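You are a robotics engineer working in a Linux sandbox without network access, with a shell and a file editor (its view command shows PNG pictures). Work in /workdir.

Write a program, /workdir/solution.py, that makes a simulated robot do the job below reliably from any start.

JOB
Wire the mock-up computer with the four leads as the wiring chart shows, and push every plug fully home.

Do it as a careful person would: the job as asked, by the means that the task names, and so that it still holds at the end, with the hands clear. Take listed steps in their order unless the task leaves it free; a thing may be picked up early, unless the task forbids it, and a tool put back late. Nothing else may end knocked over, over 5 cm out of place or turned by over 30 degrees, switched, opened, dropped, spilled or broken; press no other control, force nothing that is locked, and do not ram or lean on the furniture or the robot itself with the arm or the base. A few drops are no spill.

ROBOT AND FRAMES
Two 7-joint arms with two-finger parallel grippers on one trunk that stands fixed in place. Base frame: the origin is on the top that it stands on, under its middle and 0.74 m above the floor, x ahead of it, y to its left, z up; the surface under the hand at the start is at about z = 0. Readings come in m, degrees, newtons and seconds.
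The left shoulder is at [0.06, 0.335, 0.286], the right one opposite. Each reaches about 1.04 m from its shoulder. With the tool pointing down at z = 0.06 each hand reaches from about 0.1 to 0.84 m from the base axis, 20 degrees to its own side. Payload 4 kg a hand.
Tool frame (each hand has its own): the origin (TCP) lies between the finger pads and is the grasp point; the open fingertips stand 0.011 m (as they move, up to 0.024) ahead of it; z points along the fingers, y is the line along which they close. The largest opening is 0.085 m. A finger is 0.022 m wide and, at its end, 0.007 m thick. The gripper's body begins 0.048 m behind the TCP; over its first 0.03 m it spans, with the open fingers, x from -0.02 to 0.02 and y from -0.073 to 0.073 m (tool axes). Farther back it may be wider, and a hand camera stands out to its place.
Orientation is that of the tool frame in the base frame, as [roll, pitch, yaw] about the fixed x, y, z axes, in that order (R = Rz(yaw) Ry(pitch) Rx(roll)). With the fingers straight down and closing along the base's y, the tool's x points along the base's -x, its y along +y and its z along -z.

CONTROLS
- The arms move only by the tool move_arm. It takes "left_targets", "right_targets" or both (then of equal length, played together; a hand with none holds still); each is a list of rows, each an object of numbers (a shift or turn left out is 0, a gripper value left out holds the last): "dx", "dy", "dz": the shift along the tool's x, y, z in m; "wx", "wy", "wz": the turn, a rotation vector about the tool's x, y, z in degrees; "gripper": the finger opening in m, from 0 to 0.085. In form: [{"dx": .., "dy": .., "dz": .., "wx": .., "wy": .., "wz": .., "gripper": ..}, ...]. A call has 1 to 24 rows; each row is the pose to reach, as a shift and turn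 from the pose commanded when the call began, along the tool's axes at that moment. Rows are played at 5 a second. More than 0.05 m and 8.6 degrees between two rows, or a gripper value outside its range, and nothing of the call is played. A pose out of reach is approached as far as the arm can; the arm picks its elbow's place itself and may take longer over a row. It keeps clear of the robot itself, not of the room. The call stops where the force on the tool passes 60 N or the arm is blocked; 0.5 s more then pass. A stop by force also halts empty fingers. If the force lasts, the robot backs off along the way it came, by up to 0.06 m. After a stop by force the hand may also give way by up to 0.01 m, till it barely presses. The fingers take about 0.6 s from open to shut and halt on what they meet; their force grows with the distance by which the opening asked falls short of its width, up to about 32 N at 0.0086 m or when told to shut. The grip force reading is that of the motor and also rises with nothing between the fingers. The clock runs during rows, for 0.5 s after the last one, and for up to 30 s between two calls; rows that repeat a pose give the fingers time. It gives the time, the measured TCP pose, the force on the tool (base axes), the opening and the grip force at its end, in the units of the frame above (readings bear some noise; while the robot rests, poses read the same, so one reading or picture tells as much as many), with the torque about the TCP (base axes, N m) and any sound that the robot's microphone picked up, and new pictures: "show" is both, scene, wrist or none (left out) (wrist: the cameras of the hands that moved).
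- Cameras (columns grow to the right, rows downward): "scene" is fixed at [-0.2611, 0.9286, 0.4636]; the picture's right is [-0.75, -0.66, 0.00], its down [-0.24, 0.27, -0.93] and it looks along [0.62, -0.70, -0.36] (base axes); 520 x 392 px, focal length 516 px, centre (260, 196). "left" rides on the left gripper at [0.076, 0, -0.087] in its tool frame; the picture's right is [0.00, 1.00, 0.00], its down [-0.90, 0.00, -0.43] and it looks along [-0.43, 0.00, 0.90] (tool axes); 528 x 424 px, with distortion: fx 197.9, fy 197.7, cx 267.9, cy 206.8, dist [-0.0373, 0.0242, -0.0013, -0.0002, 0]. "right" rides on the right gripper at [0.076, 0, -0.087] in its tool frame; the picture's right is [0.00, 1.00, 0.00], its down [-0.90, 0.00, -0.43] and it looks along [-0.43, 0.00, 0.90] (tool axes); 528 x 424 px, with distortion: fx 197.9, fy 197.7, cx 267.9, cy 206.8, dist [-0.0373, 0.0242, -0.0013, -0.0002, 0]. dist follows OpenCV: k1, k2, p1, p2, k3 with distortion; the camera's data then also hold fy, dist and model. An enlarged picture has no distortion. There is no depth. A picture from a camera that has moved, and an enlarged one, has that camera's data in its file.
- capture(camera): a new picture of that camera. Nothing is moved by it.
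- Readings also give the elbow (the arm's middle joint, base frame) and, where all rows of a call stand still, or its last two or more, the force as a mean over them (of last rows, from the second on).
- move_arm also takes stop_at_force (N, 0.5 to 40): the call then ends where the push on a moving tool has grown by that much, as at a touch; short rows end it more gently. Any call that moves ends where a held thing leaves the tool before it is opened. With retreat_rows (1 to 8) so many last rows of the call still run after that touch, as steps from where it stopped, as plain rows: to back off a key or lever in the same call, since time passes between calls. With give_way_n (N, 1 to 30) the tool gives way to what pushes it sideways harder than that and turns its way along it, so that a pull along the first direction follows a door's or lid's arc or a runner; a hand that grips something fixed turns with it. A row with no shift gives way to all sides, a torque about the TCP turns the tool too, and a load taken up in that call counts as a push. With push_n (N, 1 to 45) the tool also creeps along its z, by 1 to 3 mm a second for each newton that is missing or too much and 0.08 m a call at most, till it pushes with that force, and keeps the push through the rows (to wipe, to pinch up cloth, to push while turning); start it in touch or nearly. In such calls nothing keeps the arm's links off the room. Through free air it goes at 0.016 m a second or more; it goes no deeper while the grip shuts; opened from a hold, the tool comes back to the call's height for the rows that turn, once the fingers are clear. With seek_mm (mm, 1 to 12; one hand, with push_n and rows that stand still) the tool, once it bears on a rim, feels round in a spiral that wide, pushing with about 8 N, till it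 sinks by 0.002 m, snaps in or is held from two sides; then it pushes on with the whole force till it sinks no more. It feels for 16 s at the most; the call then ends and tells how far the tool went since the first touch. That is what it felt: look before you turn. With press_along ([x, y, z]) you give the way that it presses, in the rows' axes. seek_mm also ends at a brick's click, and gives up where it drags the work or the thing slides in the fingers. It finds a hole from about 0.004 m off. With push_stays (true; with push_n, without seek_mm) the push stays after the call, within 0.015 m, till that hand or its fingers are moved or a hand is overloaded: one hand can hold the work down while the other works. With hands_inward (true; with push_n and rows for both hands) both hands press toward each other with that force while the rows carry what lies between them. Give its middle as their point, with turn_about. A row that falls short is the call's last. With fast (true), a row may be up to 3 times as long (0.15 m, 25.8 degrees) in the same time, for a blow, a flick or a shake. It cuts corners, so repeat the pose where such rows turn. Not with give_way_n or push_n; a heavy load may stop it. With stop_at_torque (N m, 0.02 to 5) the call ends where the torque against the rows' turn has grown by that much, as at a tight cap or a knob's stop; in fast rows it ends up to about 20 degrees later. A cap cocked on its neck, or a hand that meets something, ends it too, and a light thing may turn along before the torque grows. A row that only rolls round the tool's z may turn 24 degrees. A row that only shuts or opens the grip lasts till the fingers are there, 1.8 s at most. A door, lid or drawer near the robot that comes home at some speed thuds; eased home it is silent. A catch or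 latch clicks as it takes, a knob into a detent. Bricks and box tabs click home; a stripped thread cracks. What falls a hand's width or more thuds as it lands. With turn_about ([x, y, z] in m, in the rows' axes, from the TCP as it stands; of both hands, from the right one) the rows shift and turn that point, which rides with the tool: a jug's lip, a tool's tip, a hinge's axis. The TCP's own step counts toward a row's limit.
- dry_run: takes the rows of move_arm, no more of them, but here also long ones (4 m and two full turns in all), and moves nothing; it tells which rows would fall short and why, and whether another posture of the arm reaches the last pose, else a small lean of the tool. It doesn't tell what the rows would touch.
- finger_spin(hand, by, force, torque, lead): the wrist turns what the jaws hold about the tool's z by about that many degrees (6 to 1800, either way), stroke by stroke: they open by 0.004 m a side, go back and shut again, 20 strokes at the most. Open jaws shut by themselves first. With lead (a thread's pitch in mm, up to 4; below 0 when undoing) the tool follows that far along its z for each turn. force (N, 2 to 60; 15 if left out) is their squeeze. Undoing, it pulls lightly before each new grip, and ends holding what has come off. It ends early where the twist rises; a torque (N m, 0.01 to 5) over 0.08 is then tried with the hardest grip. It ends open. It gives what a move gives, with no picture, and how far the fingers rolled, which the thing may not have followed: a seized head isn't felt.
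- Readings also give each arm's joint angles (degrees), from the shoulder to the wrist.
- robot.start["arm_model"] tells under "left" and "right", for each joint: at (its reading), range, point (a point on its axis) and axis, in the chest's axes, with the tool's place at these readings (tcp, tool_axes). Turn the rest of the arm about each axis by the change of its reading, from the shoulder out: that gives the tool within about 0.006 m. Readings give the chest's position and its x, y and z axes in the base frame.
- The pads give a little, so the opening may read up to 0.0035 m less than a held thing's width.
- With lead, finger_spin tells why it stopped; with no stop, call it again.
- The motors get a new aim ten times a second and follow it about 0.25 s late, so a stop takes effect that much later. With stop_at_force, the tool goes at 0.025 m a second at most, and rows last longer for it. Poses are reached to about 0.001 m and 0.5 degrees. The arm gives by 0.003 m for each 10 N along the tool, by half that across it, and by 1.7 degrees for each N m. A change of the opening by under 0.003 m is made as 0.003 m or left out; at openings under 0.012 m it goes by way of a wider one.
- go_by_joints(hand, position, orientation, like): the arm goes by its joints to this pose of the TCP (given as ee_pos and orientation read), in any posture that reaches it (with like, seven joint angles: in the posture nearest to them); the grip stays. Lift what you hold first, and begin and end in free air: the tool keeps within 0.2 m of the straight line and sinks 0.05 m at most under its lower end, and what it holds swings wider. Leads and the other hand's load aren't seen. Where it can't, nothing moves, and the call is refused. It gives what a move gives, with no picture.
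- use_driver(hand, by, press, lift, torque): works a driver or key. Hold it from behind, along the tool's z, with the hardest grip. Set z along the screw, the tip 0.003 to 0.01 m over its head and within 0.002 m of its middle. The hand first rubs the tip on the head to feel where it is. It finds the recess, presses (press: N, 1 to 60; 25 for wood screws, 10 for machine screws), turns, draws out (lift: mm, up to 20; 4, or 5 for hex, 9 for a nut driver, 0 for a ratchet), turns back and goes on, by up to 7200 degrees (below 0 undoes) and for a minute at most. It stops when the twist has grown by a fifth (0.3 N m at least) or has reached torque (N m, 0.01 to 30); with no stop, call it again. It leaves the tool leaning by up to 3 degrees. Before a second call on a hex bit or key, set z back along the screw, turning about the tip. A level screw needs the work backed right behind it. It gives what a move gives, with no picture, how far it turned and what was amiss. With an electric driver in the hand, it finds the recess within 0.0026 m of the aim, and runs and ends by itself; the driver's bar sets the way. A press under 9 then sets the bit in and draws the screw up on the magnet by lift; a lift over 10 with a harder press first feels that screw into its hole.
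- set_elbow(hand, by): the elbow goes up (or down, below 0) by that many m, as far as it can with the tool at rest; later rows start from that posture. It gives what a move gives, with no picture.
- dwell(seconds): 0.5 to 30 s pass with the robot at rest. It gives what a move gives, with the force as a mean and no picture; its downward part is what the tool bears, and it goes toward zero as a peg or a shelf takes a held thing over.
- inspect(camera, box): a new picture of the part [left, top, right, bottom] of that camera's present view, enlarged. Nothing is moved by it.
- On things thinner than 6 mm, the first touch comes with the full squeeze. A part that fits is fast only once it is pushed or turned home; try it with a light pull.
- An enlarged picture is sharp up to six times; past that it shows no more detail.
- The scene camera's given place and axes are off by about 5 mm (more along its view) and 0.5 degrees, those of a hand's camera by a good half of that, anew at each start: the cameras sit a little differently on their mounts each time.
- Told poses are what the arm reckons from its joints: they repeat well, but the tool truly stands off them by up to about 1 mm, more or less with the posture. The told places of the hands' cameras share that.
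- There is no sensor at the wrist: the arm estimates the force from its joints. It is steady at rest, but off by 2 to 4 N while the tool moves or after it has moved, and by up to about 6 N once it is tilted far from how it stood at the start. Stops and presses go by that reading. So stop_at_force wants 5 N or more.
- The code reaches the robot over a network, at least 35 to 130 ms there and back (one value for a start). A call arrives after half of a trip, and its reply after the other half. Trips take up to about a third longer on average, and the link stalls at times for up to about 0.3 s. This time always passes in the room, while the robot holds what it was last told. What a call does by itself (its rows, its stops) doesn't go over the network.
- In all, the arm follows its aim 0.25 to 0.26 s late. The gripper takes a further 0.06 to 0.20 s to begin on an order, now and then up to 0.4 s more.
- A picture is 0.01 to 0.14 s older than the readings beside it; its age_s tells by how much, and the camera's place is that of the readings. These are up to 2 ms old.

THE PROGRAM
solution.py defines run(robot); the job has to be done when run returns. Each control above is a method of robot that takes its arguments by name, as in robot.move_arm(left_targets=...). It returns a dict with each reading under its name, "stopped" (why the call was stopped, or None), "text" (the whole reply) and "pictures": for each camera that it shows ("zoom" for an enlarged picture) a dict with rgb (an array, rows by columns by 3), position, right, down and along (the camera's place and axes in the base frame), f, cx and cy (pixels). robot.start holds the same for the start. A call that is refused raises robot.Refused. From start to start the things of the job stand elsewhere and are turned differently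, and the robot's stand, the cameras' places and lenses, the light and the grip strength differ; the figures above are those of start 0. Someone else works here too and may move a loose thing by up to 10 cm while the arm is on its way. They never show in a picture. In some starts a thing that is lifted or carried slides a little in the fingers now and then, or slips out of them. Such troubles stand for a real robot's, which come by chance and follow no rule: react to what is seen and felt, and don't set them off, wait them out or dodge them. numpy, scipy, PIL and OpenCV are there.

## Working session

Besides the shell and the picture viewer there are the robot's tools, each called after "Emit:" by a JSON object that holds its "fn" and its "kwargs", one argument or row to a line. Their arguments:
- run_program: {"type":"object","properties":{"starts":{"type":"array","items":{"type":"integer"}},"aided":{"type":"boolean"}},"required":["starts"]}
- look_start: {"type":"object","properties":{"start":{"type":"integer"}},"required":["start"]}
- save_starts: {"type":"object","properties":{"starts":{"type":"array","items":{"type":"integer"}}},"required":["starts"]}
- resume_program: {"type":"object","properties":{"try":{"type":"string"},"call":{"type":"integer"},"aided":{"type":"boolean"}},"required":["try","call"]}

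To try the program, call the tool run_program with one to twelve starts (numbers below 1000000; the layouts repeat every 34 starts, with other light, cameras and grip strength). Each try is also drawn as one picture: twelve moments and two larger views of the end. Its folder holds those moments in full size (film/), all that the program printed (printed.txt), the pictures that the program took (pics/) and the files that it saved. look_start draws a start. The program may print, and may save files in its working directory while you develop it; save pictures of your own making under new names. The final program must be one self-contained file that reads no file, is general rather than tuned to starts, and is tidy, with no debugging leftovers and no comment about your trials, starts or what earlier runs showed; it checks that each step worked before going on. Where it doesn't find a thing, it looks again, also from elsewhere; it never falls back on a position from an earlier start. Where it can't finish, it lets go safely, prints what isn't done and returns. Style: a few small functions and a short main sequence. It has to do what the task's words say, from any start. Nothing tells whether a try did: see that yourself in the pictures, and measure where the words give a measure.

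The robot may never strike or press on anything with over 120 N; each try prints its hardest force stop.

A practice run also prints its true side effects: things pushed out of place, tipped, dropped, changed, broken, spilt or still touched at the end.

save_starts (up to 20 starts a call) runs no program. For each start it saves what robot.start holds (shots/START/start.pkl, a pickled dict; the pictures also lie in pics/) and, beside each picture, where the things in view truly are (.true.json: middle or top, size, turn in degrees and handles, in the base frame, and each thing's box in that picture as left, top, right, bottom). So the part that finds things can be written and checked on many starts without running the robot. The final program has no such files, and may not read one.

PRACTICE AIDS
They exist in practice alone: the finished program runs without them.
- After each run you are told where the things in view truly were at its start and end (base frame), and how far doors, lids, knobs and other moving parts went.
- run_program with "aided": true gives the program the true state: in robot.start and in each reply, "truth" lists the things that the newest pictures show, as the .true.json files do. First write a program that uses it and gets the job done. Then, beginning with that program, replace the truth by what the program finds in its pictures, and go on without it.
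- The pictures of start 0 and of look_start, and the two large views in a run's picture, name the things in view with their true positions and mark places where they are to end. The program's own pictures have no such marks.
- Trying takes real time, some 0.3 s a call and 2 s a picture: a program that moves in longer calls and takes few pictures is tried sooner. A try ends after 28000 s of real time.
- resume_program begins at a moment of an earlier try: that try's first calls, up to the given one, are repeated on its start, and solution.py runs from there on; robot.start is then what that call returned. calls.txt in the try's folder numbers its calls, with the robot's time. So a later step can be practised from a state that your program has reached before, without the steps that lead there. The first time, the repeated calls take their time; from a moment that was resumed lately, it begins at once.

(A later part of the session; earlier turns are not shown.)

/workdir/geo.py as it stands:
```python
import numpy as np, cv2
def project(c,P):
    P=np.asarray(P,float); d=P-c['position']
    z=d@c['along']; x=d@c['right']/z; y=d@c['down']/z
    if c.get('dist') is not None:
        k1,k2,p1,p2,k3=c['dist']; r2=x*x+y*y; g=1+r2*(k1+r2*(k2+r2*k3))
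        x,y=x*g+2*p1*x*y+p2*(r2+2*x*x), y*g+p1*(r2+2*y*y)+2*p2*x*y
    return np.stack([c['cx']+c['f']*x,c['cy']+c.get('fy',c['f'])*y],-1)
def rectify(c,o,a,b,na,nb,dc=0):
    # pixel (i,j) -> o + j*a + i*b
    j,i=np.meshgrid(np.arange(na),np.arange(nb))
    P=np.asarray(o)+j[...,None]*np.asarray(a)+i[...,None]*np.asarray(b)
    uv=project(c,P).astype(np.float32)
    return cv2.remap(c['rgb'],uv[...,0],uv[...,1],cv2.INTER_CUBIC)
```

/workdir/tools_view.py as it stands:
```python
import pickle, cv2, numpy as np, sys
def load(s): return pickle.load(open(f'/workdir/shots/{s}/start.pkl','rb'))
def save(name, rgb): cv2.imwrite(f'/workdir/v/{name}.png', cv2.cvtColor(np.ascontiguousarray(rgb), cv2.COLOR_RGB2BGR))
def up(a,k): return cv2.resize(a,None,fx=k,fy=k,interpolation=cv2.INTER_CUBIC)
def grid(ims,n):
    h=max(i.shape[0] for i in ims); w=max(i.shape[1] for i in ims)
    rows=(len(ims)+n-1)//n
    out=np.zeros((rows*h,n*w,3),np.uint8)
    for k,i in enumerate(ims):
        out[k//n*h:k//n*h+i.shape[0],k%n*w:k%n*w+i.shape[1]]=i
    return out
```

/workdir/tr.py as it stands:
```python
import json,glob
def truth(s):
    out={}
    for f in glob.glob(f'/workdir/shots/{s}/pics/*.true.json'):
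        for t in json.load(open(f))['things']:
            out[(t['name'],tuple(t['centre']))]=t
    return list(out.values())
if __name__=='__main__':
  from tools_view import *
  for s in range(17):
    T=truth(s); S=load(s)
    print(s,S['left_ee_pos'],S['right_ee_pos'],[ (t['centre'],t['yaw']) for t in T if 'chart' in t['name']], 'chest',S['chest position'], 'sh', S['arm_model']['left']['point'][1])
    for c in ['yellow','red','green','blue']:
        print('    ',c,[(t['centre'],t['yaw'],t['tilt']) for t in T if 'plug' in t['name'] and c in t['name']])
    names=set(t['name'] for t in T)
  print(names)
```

View /workdir/v/a.png

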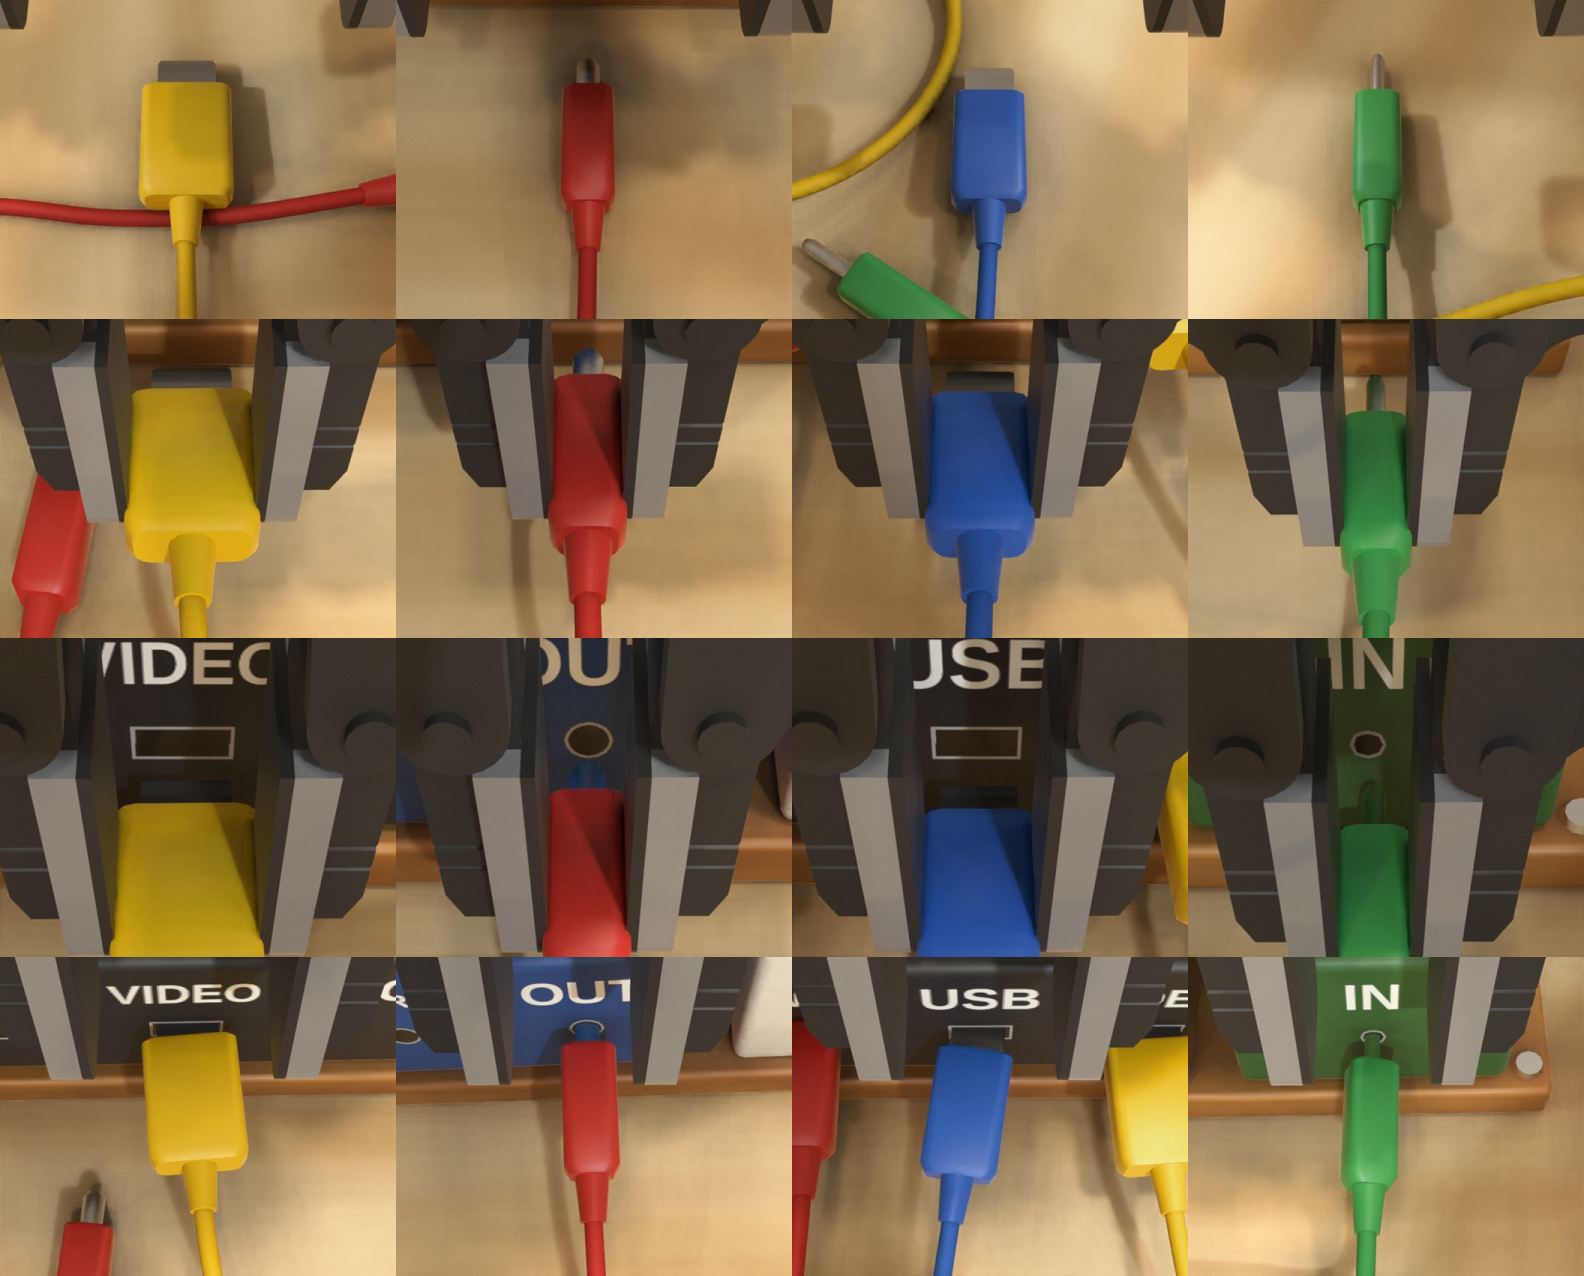

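```bash
cd /workdir; cat > colstat.py <<'E'
from tools_view import *
from geo import *
from tr import truth
np.set_printoptions(precision=2,suppress=True,linewidth=200)
for s in range(34):
    S=load(s); T=truth(s); c=S['pictures']['left']; im=c['rgb']
    ch=[t for t in T if 'chart' in t['name']]; y=ch[0]['centre'][1] if ch else .235
    def at(P):
        u,v=project(c,P).round().astype(int)
        return np.median(im[v-1:v+2,u-1:u+2].reshape(-1,3),0).astype(int) if 2<u<525 and 2<v<420 else None
    g=np.array([at([x,y+dy,0]) for x in np.linspace(.25,.35,8) for dy in np.linspace(-.25,.3,40) if at([x,y+dy,0]) is not None])
    wood=np.median(g,0)
    out=[]
    for col in ('yellow','red','green','blue'):
        v=[at(t['centre']) for t in T if 'plug' in t['name'] and col in t['name']]; v=[a for a in v if a is not None]
        out.append(v[0] if v else None)
    print(s,'wood',wood.astype(int),wood/wood[0],*out)
E
python3 colstat.py
```

```text
0 wood [185 142  95] [1.   0.77 0.51] [183 132  24] [144  50  36] [73 99 53] [ 73  97 150]
1 wood [219 169 110] [1.   0.77 0.5 ] [219 160  43] [197  71  57] [ 83 130  70] None
2 wood [202 160 107] [1.   0.79 0.53] [211 158  38] [156  51  36] [67 81 29] [26 34 45]
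3 wood [198 155 105] [1.   0.78 0.53] [215 160  53] [104  43  28] [44 65 22] None
4 wood [171 138  94] [1.   0.81 0.55] [174 130  38] [133  48  39] [49 63 24] [ 70  92 146]
5 wood [255 212 142] [1.   0.83 0.56] [255 220  73] [205  74  48] [100 161  81] [ 95 131 203]
6 wood [239 188 131] [1.   0.79 0.55] [251 190  61] [189  73  59] [50 76 26] [43 57 94]
7 wood [207 167 115] [1.   0.8  0.55] [195 150  54] [203  78  66] [ 90 162  86] None
8 wood [168 136  90] [1.   0.81 0.54] [169 127  40] [157  61  51] [ 83 139  77] [ 57  84 135]
9 wood [192 151  98] [1.   0.79 0.51] [187 140  44] [184  61  50] [ 86 145  73] None
10 wood [183 143  96] [1.   0.78 0.52] [191 143  57] [123  33  21] None None
11 wood [194 160 111] [1.   0.82 0.57] [214 167  61] [181  70  60] [ 91 158  88] None
12 wood [168 138  96] [1.   0.82 0.57] [176 136  35] [134  49  39] [62 95 50] [ 75  97 147]
13 wood [219 171 118] [1.   0.78 0.54] [213 160  54] [204  82  70] [ 90 141  76] None
14 wood [197 145  98] [1.   0.74 0.5 ] [181 124  37] [139  41  32] [ 64 102  50] None
15 wood [211 168 116] [1.   0.8  0.55] [221 167  55] [172  64  56] [ 97 163  88] None
16 wood [191 163 116] [1.   0.85 0.61] [190 154  41] [182  80  72] [ 85 149  86] [ 65  95 154]
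17 wood [237 188 128] [1.   0.79 0.54] [254 206  90] [219  89  75] [109 170  93] [ 92 119 184]
18 wood [236 188 134] [1.   0.8  0.57] [245 186  54] [198  84  65] [ 92 155  83] [ 81 117 194]
19 wood [225 170 108] [1.   0.76 0.48] [221 156  27] [207  76  58] [62 99 40] [ 94 112 161]
20 wood [180 146  99] [1.   0.81 0.55] [199 155  50] [159  62  53] [ 83 138  78] None
21 wood [221 180 130] [1.   0.81 0.59] [217 173  38] [178  69  56] [ 78 127  67] [ 79 114 184]
22 wood [198 156 105] [1.   0.79 0.53] [210 156  46] [150  53  43] [39 55 18] [ 49  65 104]
23 wood [216 174 121] [1.   0.81 0.56] [233 181  67] [194  76  66] [ 86 140  76] None
24 wood [248 202 145] [1.   0.81 0.58] [255 225 106] [215  84  72] [ 67 106  44] None
25 wood [164 130  90] [1.   0.79 0.55] [156 116  42] [142  52  42] [ 69 112  61] [ 62  81 126]
26 wood [213 176 123] [1.   0.83 0.58] [217 170  47] [171  68  57] [ 79 136  70] [ 94 124 187]
27 wood [211 162 105] [1.   0.77 0.5 ] [217 156  46] [168  58  44] [ 99 148  71] None
28 wood [170 132  87] [1.   0.78 0.51] [190 139  41] [164  64  54] [ 70 118  62] [ 52  72 122]
29 wood [221 172 114] [1.   0.78 0.52] [233 173  54] [166  62  48] [ 66 102  45] None
30 wood [198 159 113] [1.   0.81 0.57] [213 164  52] [173  68  59] [ 93 150  88] [ 67  93 155]
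31 wood [196 152 101] [1.   0.77 0.51] [210 156  42] [172  79  54] [114 151  80] [ 56  73 113]
32 wood [190 148 103] [1.   0.78 0.54] [171 121  36] [169  63  55] [ 91 159  87] None
33 wood [176 145 101] [1.   0.82 0.57] [173 133  24] [164  63  52] [ 65 121  61] [ 70  98 157]
```

```bash
cd /workdir; python3 -c "
from tools_view import *
L=pickle.load(open('runs/006_start0/log.pkl','rb'))
z=[r['pictures']['zoom']['rgb'][::-1,::-1] for t,r in L if t!='wide']
L=pickle.load(open('runs/007_start12/log.pkl','rb'))
y=[r['pictures']['zoom']['rgb'][::-1,::-1] for t,r in L if t.startswith('after')]
s=[r['pictures']['zoom']['rgb'][::-1,::-1] for t,r in L if t.startswith('socket')]
save('a',grid([up(z[8][20:400,20:420],1.3),up(y[1][40:420,60:460],1.3),up(y[5][40:420,60:460],1.3)]+[up(s[i][160:260,200:330],4) for i in (0,1,2,4,5,7)],3))
"
```

```text
(no output)
```

View /workdir/v/a.png

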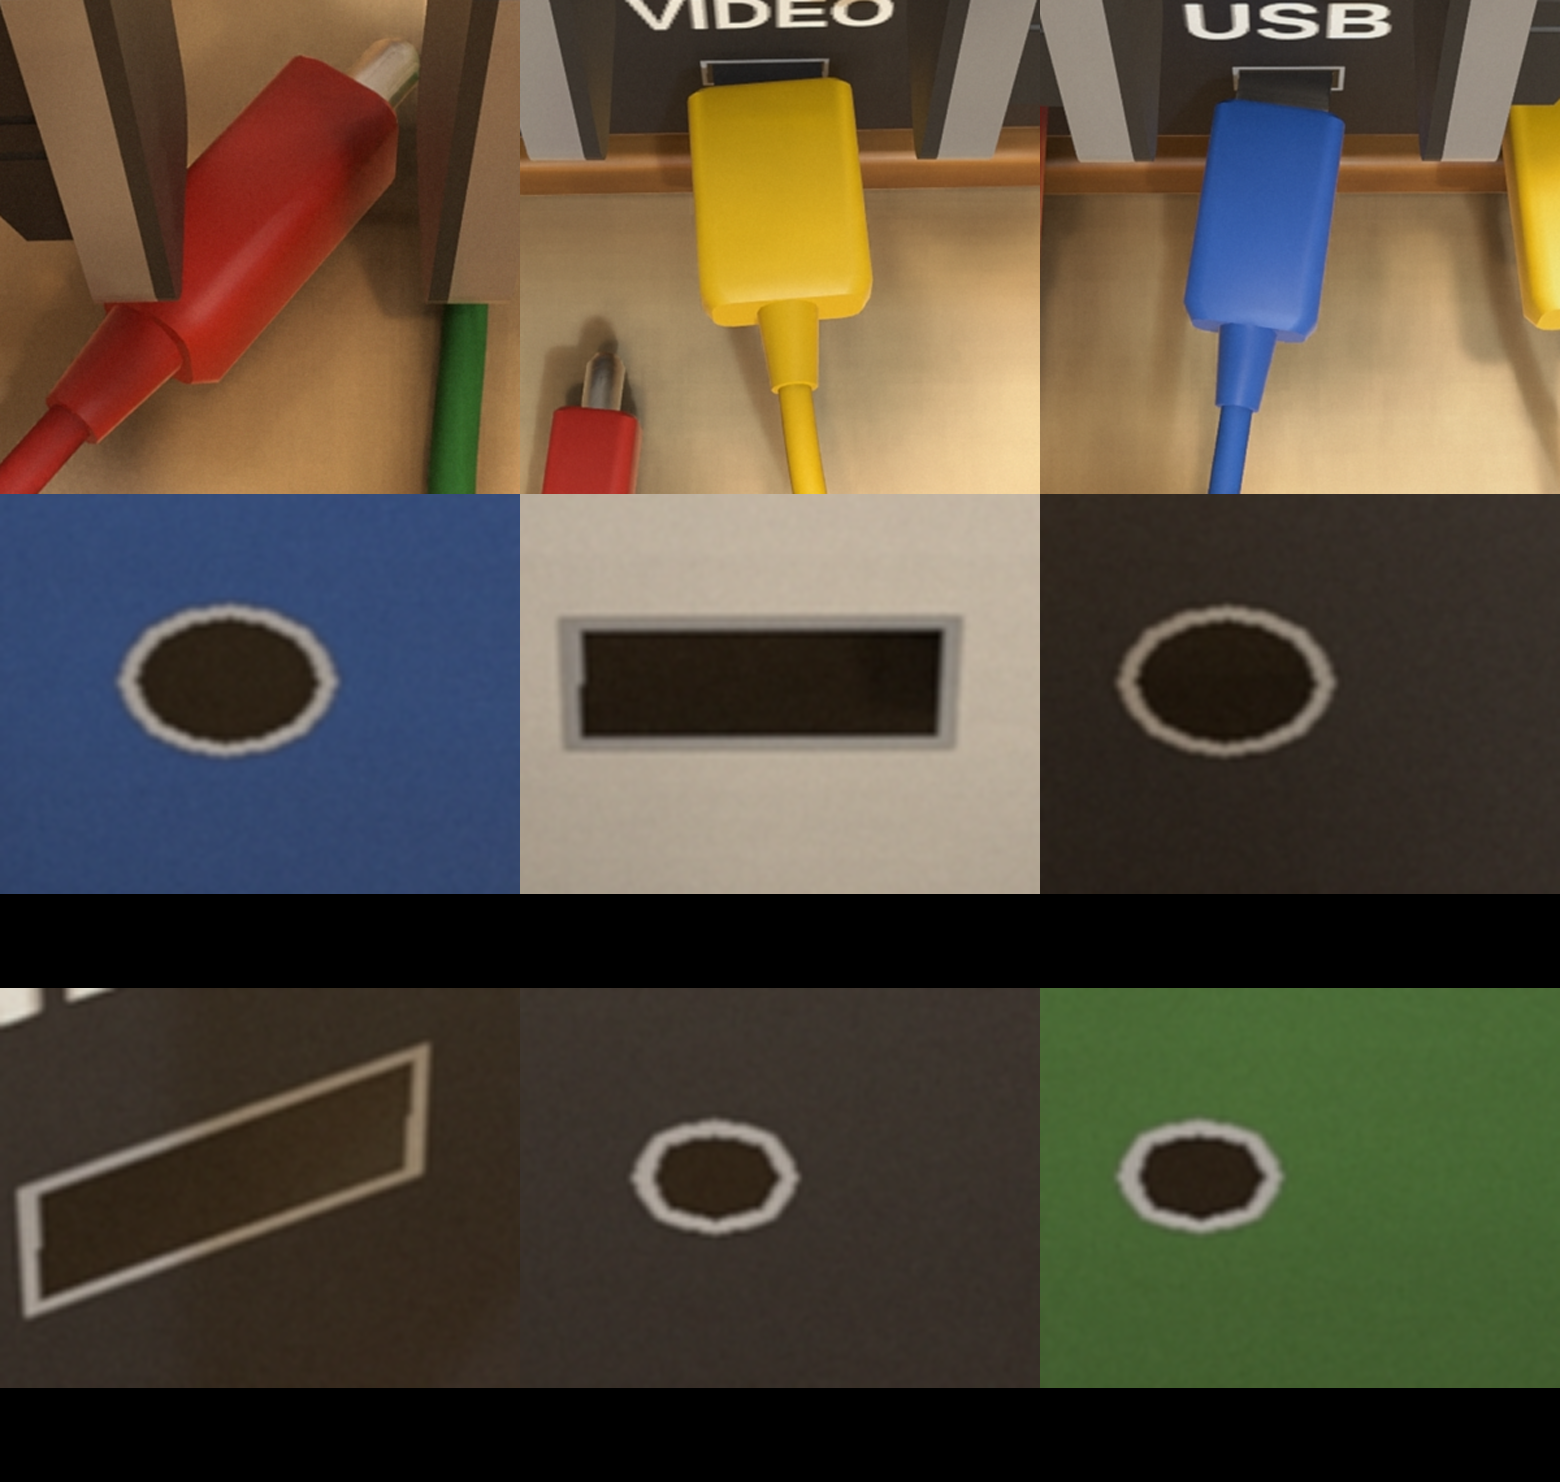

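```bash
cd /workdir; cat > vis.py <<'E'
import cv2
import numpy as np
from scipy.optimize import least_squares
from scipy.spatial.transform import Rotation as Rot
MM=1e-3
X,Y,Z=np.eye(3)
class View:
    def __init__(self, picture, mount=np.zeros(6)):
        self.picture = picture
        axes = np.array([picture['right'], picture['down'], picture['along']], float)
        self.centre = np.array(picture['position']) + mount[:3] @ axes
        self.axes = Rot.from_rotvec(mount[3:]).as_matrix() @ axes
    def project(self, points):
        pic = self.picture
        x, y, z = np.moveaxis((np.asarray(points) - self.centre) @ self.axes.T, -1, 0)
        x, y = x / z, y / z
        k1, k2, p1, p2, k3 = pic.get('dist', np.zeros(5))
        r2 = x * x + y * y
        gain = 1 + r2 * (k1 + r2 * (k2 + r2 * k3))
        u = x * gain + 2 * p1 * x * y + p2 * (r2 + 2 * x * x)
        v = y * gain + 2 * p2 * x * y + p1 * (r2 + 2 * y * y)
        return np.stack([pic['cx'] + pic['f'] * u, pic['cy'] + pic.get('fy', pic['f']) * v], -1)
def sample(image, px):
    px=px.astype(np.float32)
    return cv2.remap(image, px[...,0], px[...,1], cv2.INTER_LINEAR)
def plane(o,a,b,ra,rb,step):
    s=np.arange(-round(ra/step),round(ra/step)+1)*step; t=np.arange(-round(rb/step),round(rb/step)+1)*step
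    return o+s[:,None,None]*a+t[None,:,None]*b
HOLE=dict(red=(6.3,6.3),green=(4.3,4.3),blue=(12.8,5.3),yellow=(14.8,5.3))
COL=dict(OUT='red',POWER='red',DATA='blue',USB='blue',VIDEO='yellow',MON='yellow',SOUND='green',SPK='green')
def find_socket(view,S,R,hole,reach=5*MM,rim=.7):
    step=.1*MM; w,h=np.array(hole)*MM/2
    p=plane(np.zeros(3),Z,Y,h+MM,w+MM,step); y,z=np.abs(p[...,1]),np.abs(p[...,2])
    d=(np.hypot(y,z)-w if w==h else np.maximum(y-w,z-h))/MM
    t=cv2.GaussianBlur(((d>0)&(d<rim)).astype(np.float32),(0,0),1.2); m=((d>-1.5)&(d<rim)).astype(np.float32)
    P=plane(S,Z,R.apply(Y),h+MM+reach,w+MM+reach,step)
    im=sample(view.picture['rgb'].astype(np.float32).mean(2),view.project(P))
    sc=np.nan_to_num(cv2.matchTemplate(im,t,cv2.TM_CCOEFF_NORMED,mask=m),posinf=0,neginf=0)
    i,j=np.unravel_index(sc.argmax(),sc.shape)
    wt=np.clip(sc-(sc.max()-.1),0,None); ii,jj=np.indices(sc.shape); wt*=np.hypot(ii-i,jj-j)<6
    i,j=(wt*ii).sum()/wt.sum(),(wt*jj).sum()/wt.sum()
    return S+(i*step-reach)*Z+(j*step-reach)*R.apply(Y), sc.max()
E
cat > t1.py <<'E'
from vis import *
import pickle
np.set_printoptions(precision=2,suppress=True,linewidth=200)
SOCK = dict(OUT=.245, DATA=.179, POWER=.107, USB=.069, VIDEO=.031, SOUND=-.045, MON=-.158, SPK=-.278)
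order=['MON','VIDEO','OUT','POWER','DATA','USB','SOUND','SPK']
for s,y in ((0,.385),(12,.035)):
    L=pickle.load(open('runs/007_start%d/log.pkl'%s,'rb'))
    obs=[(t.split()[1],r) for t,r in L if t.startswith('socket')]+list(zip(order,[r for t,r in L if t.startswith('front')]))
    for k,r in obs:
        v=View(r['pictures']['zoom']); S=np.array([.42,y+SOCK[k],.035])
        P,sc=find_socket(v,S,Rot.identity(),HOLE[COL[k]])
        print(s,k,(P-S)*1000,round(sc,2),[round(float(find_socket(v,S,Rot.identity(),np.array(HOLE[COL[k]])+d)[1]),2) for d in (-.4,-.2,.2,.4)])
E
python3 t1.py
```

```text
0 OUT [ 0.   -0.64  0.37] 0.93 [0.72, 0.83, 0.98, 0.97]
0 DATA [ 0.   -1.61  0.47] 0.84 [0.65, 0.74, 0.93, 0.97]
0 POWER [0.   0.23 0.19] 0.92 [0.7, 0.82, 0.98, 0.97]
0 USB [0.   0.52 0.26] 0.84 [0.65, 0.73, 0.93, 0.98]
0 VIDEO [ 0.   -0.12  0.06] 0.82 [0.63, 0.72, 0.88, 0.94]
0 SOUND [0.   0.52 0.26] 0.92 [0.71, 0.81, 0.97, 0.95]
0 MON [0.   1.3  0.27] 0.85 [0.64, 0.75, 0.91, 0.98]
0 SPK [0.   1.49 0.8 ] 0.93 [0.72, 0.83, 0.97, 0.95]
0 MON [0.   1.08 0.62] 0.8 [0.62, 0.68, 0.87, 0.94]
0 VIDEO [0.   0.37 0.44] 0.79 [0.62, 0.68, 0.85, 0.92]
0 OUT [ 0.   -1.05  0.53] 0.89 [0.69, 0.78, 0.96, 0.94]
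0 POWER [0.   0.4  0.54] 0.91 [0.69, 0.8, 0.97, 0.93]
0 DATA [ 0.   -1.97  0.55] 0.77 [0.63, 0.68, 0.86, 0.92]
0 USB [0.   0.25 0.31] 0.78 [0.62, 0.68, 0.87, 0.92]
0 SOUND [0.   0.37 0.77] 0.83 [0.65, 0.73, 0.89, 0.87]
0 SPK [0.   1.42 0.67] 0.89 [0.7, 0.78, 0.95, 0.93]
12 OUT [0.   0.91 1.54] 0.96 [0.76, 0.88, 0.99, 0.94]
12 DATA [ 0.   -0.13  1.18] 0.88 [0.67, 0.79, 0.95, 0.97]
12 POWER [0.   1.95 1.36] 0.96 [0.76, 0.88, 0.98, 0.92]
12 USB [0.   2.55 0.93] 0.88 [0.67, 0.78, 0.96, 0.99]
12 VIDEO [0.   1.2  1.16] 0.88 [0.67, 0.79, 0.93, 0.96]
12 SOUND [0.   1.72 1.44] 0.95 [0.75, 0.86, 0.97, 0.92]
12 MON [0.   2.88 1.04] 0.9 [0.67, 0.8, 0.95, 0.98]
12 SPK [0.   2.89 1.46] 0.94 [0.75, 0.85, 0.97, 0.94]
12 MON [0.   2.76 0.99] 0.86 [0.65, 0.75, 0.92, 0.95]
12 VIDEO [0.   2.04 1.31] 0.85 [0.64, 0.74, 0.91, 0.94]
12 OUT [0.   0.67 1.78] 0.95 [0.74, 0.86, 0.97, 0.87]
12 POWER [0.   1.77 1.46] 0.94 [0.73, 0.85, 0.96, 0.88]
12 DATA [ 0.   -0.29  1.53] 0.83 [0.65, 0.73, 0.91, 0.93]
12 USB [0.   1.73 1.6 ] 0.83 [0.63, 0.72, 0.91, 0.93]
12 SOUND [0.   1.59 1.48] 0.92 [0.69, 0.8, 0.96, 0.89]
12 SPK [0.   2.51 1.15] 0.91 [0.71, 0.8, 0.96, 0.92]
```

```bash
cd /workdir; cat >> vis.py <<'E'

HOLE=dict(red=(6.55,6.55),green=(4.5,4.5),blue=(13.2,5.7),yellow=(15.2,5.7))
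SIZE=dict(red=(12,12,8),green=(11,11,13),blue=(17,10,8),yellow=(21,11,8))
SHAPE=dict(L=30.,c=1.5,t=2.,s=1.3,r0=3.8,r1=2.8,rl=10.,dw=0.,dh=0.,c2=1.2)
def plug_parts(colour,sh=SHAPE):
    w,h,_=SIZE[colour]; w=w+sh['dw']; h=h+sh['dh']
    def octagon(x,a,b,c):
        return [(x,sy*(a-dy),sz*(b-c+dy)) for sy in (1,-1) for sz in (1,-1) for dy in (0,c)]
    def circle(x,r):
        return [(x,r*np.cos(a),r*np.sin(a)) for a in np.arange(16)*np.pi/8]
    L=sh['L']
    body=octagon(0,w/2,h/2,sh['c'])+octagon(-L+sh['t'],w/2,h/2,sh['c'])+octagon(-L,w/2-sh['s'],h/2-sh['s'],sh['c2'])
    relief=circle(-L,sh['r0'])+circle(-L-sh['rl'],sh['r1'])
    return np.array(body)*MM,np.array(relief)*MM
AXIS=dict(red=(1,-1,0),green=(-1,1,0),blue=(-.5,-.5,1),yellow=(0,1,-1))
def tint(view,colour,wood):
    return cv2.GaussianBlur(view.picture['rgb'].astype(np.float32),(0,0),.8)/np.float32(wood)@np.float32(AXIS[colour])
def classes(rgb,wood):
    n=np.log((rgb.astype(np.float32)+4)/np.float32(wood))
    u,v=n[...,1]-n[...,0],n[...,2]-n[...,1]
    return dict(red=(u<-.35)&(v>.6*u+.1)&(v>-.35),green=(u>.35)&(v<.3*u-.02),blue=(v>.5)&(u>.25),yellow=(v<-.28)&(u>.2*v-.08)&(u<.25))
def outline(view,parts,p,R,spacing=1*MM):
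    hulls=[];out=[]
    for part in parts:
        px=view.project(p+R.apply(part)).astype(np.float32)
        idx=cv2.convexHull(px,returnPoints=False)[:,0]
        hulls.append((part[idx],px[idx]))
    for k,(V,px) in enumerate(hulls):
        other=hulls[1-k][1]
        for a,b,pa,pb in zip(V,np.roll(V,-1,0),px,np.roll(px,-1,0)):
            n=max(1,int(round(np.linalg.norm(b-a)/spacing)))
            d=(pb-pa)/(np.linalg.norm(pb-pa)+1e-9)
            for f in (np.arange(n)+.5)/n:
                if cv2.pointPolygonTest(other,tuple(map(float,pa+f*(pb-pa))),True)<-1.5:
                    out.append(np.r_[a+f*(b-a),d[1],-d[0]])
    out=np.array(out)
    return out[:,:3],out[:,3:]
def edges(view,image,mask,pts,normals,reach):
    px=view.project(pts)
    s=np.arange(-reach-3,reach+3.01,.5)
    line=px[:,None]+s[:,None]*normals[:,None]
    val=sample(image,line); m=sample(mask,line)
    drop=val[:,:-4]-val[:,4:]
    drop=drop[:,4:-4]*(m[:,:-12]>.5)*(m[:,12:]<.5); s=s[6:-6]
    k=(drop*(1-.4*np.abs(s)/reach)).argmax(1); peak=drop[np.arange(len(k)),k]
    wt=np.clip(drop-.5*peak[:,None],0,None)*(np.abs(s-s[k,None])<=2)
    ok=peak>0
    off=(wt@s)/(wt.sum(1)+1e-9)
    return px+off[:,None]*normals,ok
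def fit_plug(views,colour,wood,p,R,sigma,held=False,sh=SHAPE,reaches=(3,1.5,.7,.5),debug=None):
    parts=plug_parts(colour,sh)
    ims=[(v,tint(v,colour,wood),classes(cv2.GaussianBlur(v.picture['rgb'],(0,0),.8),wood)[colour].astype(np.float32)) for v in views]
    sigma=np.r_[np.array(sigma[:3])*MM,np.radians(sigma[3:])]
    mid=np.array([-.015,0,0])
    def moved(d):
        Q=R*Rot.from_rotvec(d[3:]*sigma[3:])
        return p+R.apply(d[:3]*sigma[:3]+mid)-Q.apply(mid),Q
    d=np.zeros(6)
    for reach in reaches:
        obs=[];total=0
        q,Q=moved(d)
        for v,im,mask in ims:
            scale=v.picture['f']*MM/((q-v.centre)@v.axes[2])
            pts,nr=outline(v,parts,q,Q)
            if held:
                keep=(pts[:,0]>-1.5*MM)|(pts[:,0]<-27.5*MM); pts,nr=pts[keep],nr[keep]
            px,ok=edges(v,im,mask,q+Q.apply(pts),nr,reach*scale)
            obs.append((v,pts[ok],nr[ok],px[ok],scale)); total+=len(ok)
        def miss(d):
            q,Q=moved(d)
            return np.concatenate([((v.project(q+Q.apply(pts))-px)*nr).sum(1)/sc for v,pts,nr,px,sc in obs])
        def res(d):
            e=miss(d)/(.2*reach)
            return np.r_[np.sign(e)*np.sqrt(np.log1p(e*e))*1.,d]
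        d=least_squares(res,d,method='lm',diff_step=1e-3,max_nfev=200).x
    e=miss(d)
    if debug is not None: debug.append(obs)
    return (*moved(d),(np.abs(e)<.3).sum()/total,e)
E
cat > t2.py <<'E'
from vis import *
import pickle,time
from tools_view import save,grid
np.set_printoptions(precision=2,suppress=True,linewidth=200)
def tpose(t,colour):
    R=Rot.from_euler('zy',[0,0])*Rot.from_euler('z',t['yaw']+90,degrees=True)*Rot.from_euler('y',90-t['tilt'],degrees=True)
    return np.array(t['centre'])+R.apply([t['size'][2]/2-SIZE[colour][2]*MM,0,0]),R
def draw(v,obs,q,Q,colour):
    im=v.picture['rgb'].copy()
    for part in plug_parts(colour):
        h=cv2.convexHull(v.project(q+Q.apply(part)).astype(np.float32))
        cv2.polylines(im,[(h*16).astype(np.int32)],True,(255,255,255),1,cv2.LINE_AA,4)
    for u in obs[3]: cv2.circle(im,tuple((u*16).astype(int)),16,(255,0,255),-1,cv2.LINE_AA,4)
    return im[::-1,::-1]
if __name__=='__main__':
  ims=[]
  for s,y,wood in ((0,.385,(1,.77,.51)),(12,.035,(1,.82,.57))):
    L=pickle.load(open('runs/007_start%d/log.pkl'%s,'rb'))
    for tag,r in L:
        if tag.split()[0] in('hover','held','grip'):
            colour=tag.split()[1]; v=View(r['pictures']['zoom'])
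            T=[t for t in r['ref']['truth'] if colour in t['name'] and 'plug' in t['name']]
            t=min(T,key=lambda t:np.linalg.norm(np.array(t['centre'])-r['ref']['left_ee_pos']))
            p,R=tpose(t,colour); dbg=[]
            t0=time.time()
            q,Q,g,e=fit_plug([v],colour,wood,p,R,[3,3,3,1,5,3],held=not tag.startswith('hover'),debug=dbg)
            print(s,tag,t['tilt'],(q-p)*1000,(R.inv()*Q).as_rotvec(degrees=True),round(g,2),np.median(np.abs(e)).round(3),round(time.time()-t0,2))
            if s==12 and not tag.startswith('grip'): ims.append(draw(v,dbg[0][0],q,Q,colour)[:,70:460])
  save('a',grid(ims[:16],4))
E
python3 t2.py
```

```text
0 hover yellow 90 [-1.2  -0.62 -1.43] [-0.28  7.95 -0.07] 0.93 0.035 0.1
0 grip yellow 90 [-1.32 -0.65  0.29] [0.16 4.17 0.03] 0.82 0.049 0.13
0 held yellow 90 [-0.39 -0.68 -0.08] [0.04 3.47 0.  ] 0.89 0.06 0.14
0 hover yellow 82 [-1.14 -1.74  0.3 ] [ 0.23  4.85 -0.34] 0.93 0.03 0.13
0 grip yellow 83 [-0.59 -0.16  0.81] [-0.56  2.75  0.38] 0.84 0.052 0.09
0 held yellow 83 [-1.51 -0.29  0.94] [-0.28  3.64 -0.11] 0.92 0.039 0.09
0 hover red 90 [-1.19 -0.28 -2.01] [-0.43  7.64  0.3 ] 0.95 0.027 0.12
0 grip red 90 [-1.58  0.07  0.64] [-0.15  5.78  0.37] 0.89 0.036 0.11
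0 held red 90 [-0.8  -0.3   0.29] [-0.16  5.29  0.04] 0.87 0.042 0.16
0 hover red 90 [-0.25 -0.2  -0.54] [0.04 3.75 0.21] 0.9 0.029 0.22
0 grip red 89 [-1.22  0.38  1.5 ] [0.23 4.98 0.4 ] 0.89 0.034 0.22
0 held red 89 [-0.92 -1.23  0.02] [ 0.09  4.67 -0.3 ] 0.89 0.044 0.26
0 hover blue 90 [-0.93 -0.71 -0.98] [-0.24  7.26 -0.29] 0.9 0.038 0.18
0 grip blue 90 [ 1.72 -2.43 -1.74] [ 0.04 -2.21  0.2 ] 0.78 0.056 0.17
0 held blue 90 [ 0.64 -0.13 -1.36] [ 0.69  0.04 -0.08] 0.83 0.044 0.2
0 hover blue 88 [-0.43  0.19 -0.19] [-0.05  6.74  0.14] 0.83 0.052 0.19
0 grip blue 89 [-0.47 -2.16 -1.34] [-0.56  0.05 -0.32] 0.76 0.083 0.12
0 held blue 89 [ 2.04 -0.57 -2.59] [0.36 0.13 0.66] 0.82 0.058 0.11
0 hover green 90 [-1.78 -0.31 -0.73] [-0.    5.23  0.37] 0.86 0.033 0.13
0 grip green 90 [ 1.16 -2.23 -2.92] [-0.09  1.31  0.32] 0.57 0.088 0.17
0 held green 90 [ 0.49 -1.24 -1.38] [ 0.35  1.71 -0.32] 0.84 0.072 0.14
0 hover green 90 [0. 0. 0.] [0. 0. 0.] 0.0 nan 0.05
0 grip green 90 [ 0.23 -0.77 -0.89] [ 0.3  -0.88 -0.22] 0.7 0.088 0.16
0 held green 90 [-0.44 -0.75 -0.18] [-0.17  5.53 -0.13] 0.92 0.043 0.15
12 hover yellow 90 [ 0.77  0.92 -2.17] [-0.15  8.03  0.1 ] 0.93 0.04 0.1
12 grip yellow 90 [ 1.13  0.42 -0.45] [-0.13  4.71 -0.47] 0.88 0.057 0.17
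12 held yellow 90 [ 0.37  0.73 -0.31] [-0.07  4.72  0.31] 0.92 0.048 0.1
12 hover yellow 86 [-1.63  1.45 -1.81] [-0.    6.76  0.12] 0.94 0.034 0.16
12 grip yellow 86 [-1.61  1.92 -0.24] [-0.31  4.09  0.03] 0.82 0.059 0.27
12 held yellow 86 [ 0.86  0.89 -0.04] [-0.21  4.11  0.59] 0.92 0.031 0.12
12 hover red 90 [ 1.22  0.33 -2.53] [-0.27  6.83 -0.33] 0.95 0.021 0.13
12 grip red 90 [0.82 1.34 0.07] [-0.08  5.88 -0.14] 0.89 0.054 0.16
12 held red 90 [0.54 0.68 0.17] [0.03 5.26 0.28] 0.89 0.046 0.15
12 hover red 90 [ 0.66 -0.87 -2.52] [-0.24  6.8  -0.4 ] 0.95 0.015 0.18
12 grip red 90 [0.56 0.31 0.18] [0.12 6.01 0.08] 0.89 0.049 0.16
12 held red 90 [0.36 0.97 0.24] [-0.12  5.45 -0.14] 0.89 0.044 0.12
12 hover blue 90 [ 0.65  0.71 -2.25] [-0.26  7.25  0.38] 0.94 0.022 0.09
12 grip blue 90 [ 1.83  1.15 -1.12] [-0.01  2.35  0.46] 0.88 0.054 0.16
12 held blue 90 [ 3.37  0.75 -2.26] [0.84 1.23 0.78] 0.83 0.042 0.15
12 hover blue 84 [-0.51 -0.17 -1.12] [-0.29  6.25  0.2 ] 0.93 0.037 0.11
12 grip blue 84 [ 0.03 -1.32 -0.88] [-0.04  2.63  0.23] 0.87 0.075 0.2
12 held blue 84 [ 3.03  1.28 -1.62] [0.26 0.69 0.45] 0.81 0.036 0.12
12 hover green 90 [ 1.23  0.65 -2.16] [-0.19  4.47  0.51] 0.89 0.032 0.11
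12 grip green 90 [ 1.53 -0.01 -0.79] [0.01 1.65 0.02] 0.77 0.05 0.15
12 held green 90 [ 3.31  0.79 -2.04] [-0.   -1.81  0.16] 0.82 0.077 0.12
12 hover green 84 [-2.27  1.52 -1.3 ] [0.28 6.08 0.19] 0.96 0.023 0.13
12 grip green 84 [-1.89  0.67  1.05] [0.09 4.8  0.27] 0.83 0.044 0.16
12 held green 84 [ 0.57  0.93 -0.13] [-0.29  4.07  0.18] 0.88 0.047 0.11
numpy/_core/fromnumeric.py:3860: RuntimeWarning: Mean of empty slice.
  return _methods._mean(a, axis=axis, dtype=dtype,
numpy/_core/_methods.py:144: RuntimeWarning: invalid value encountered in scalar divide
  ret = ret.dtype.type(ret / rcount)
```

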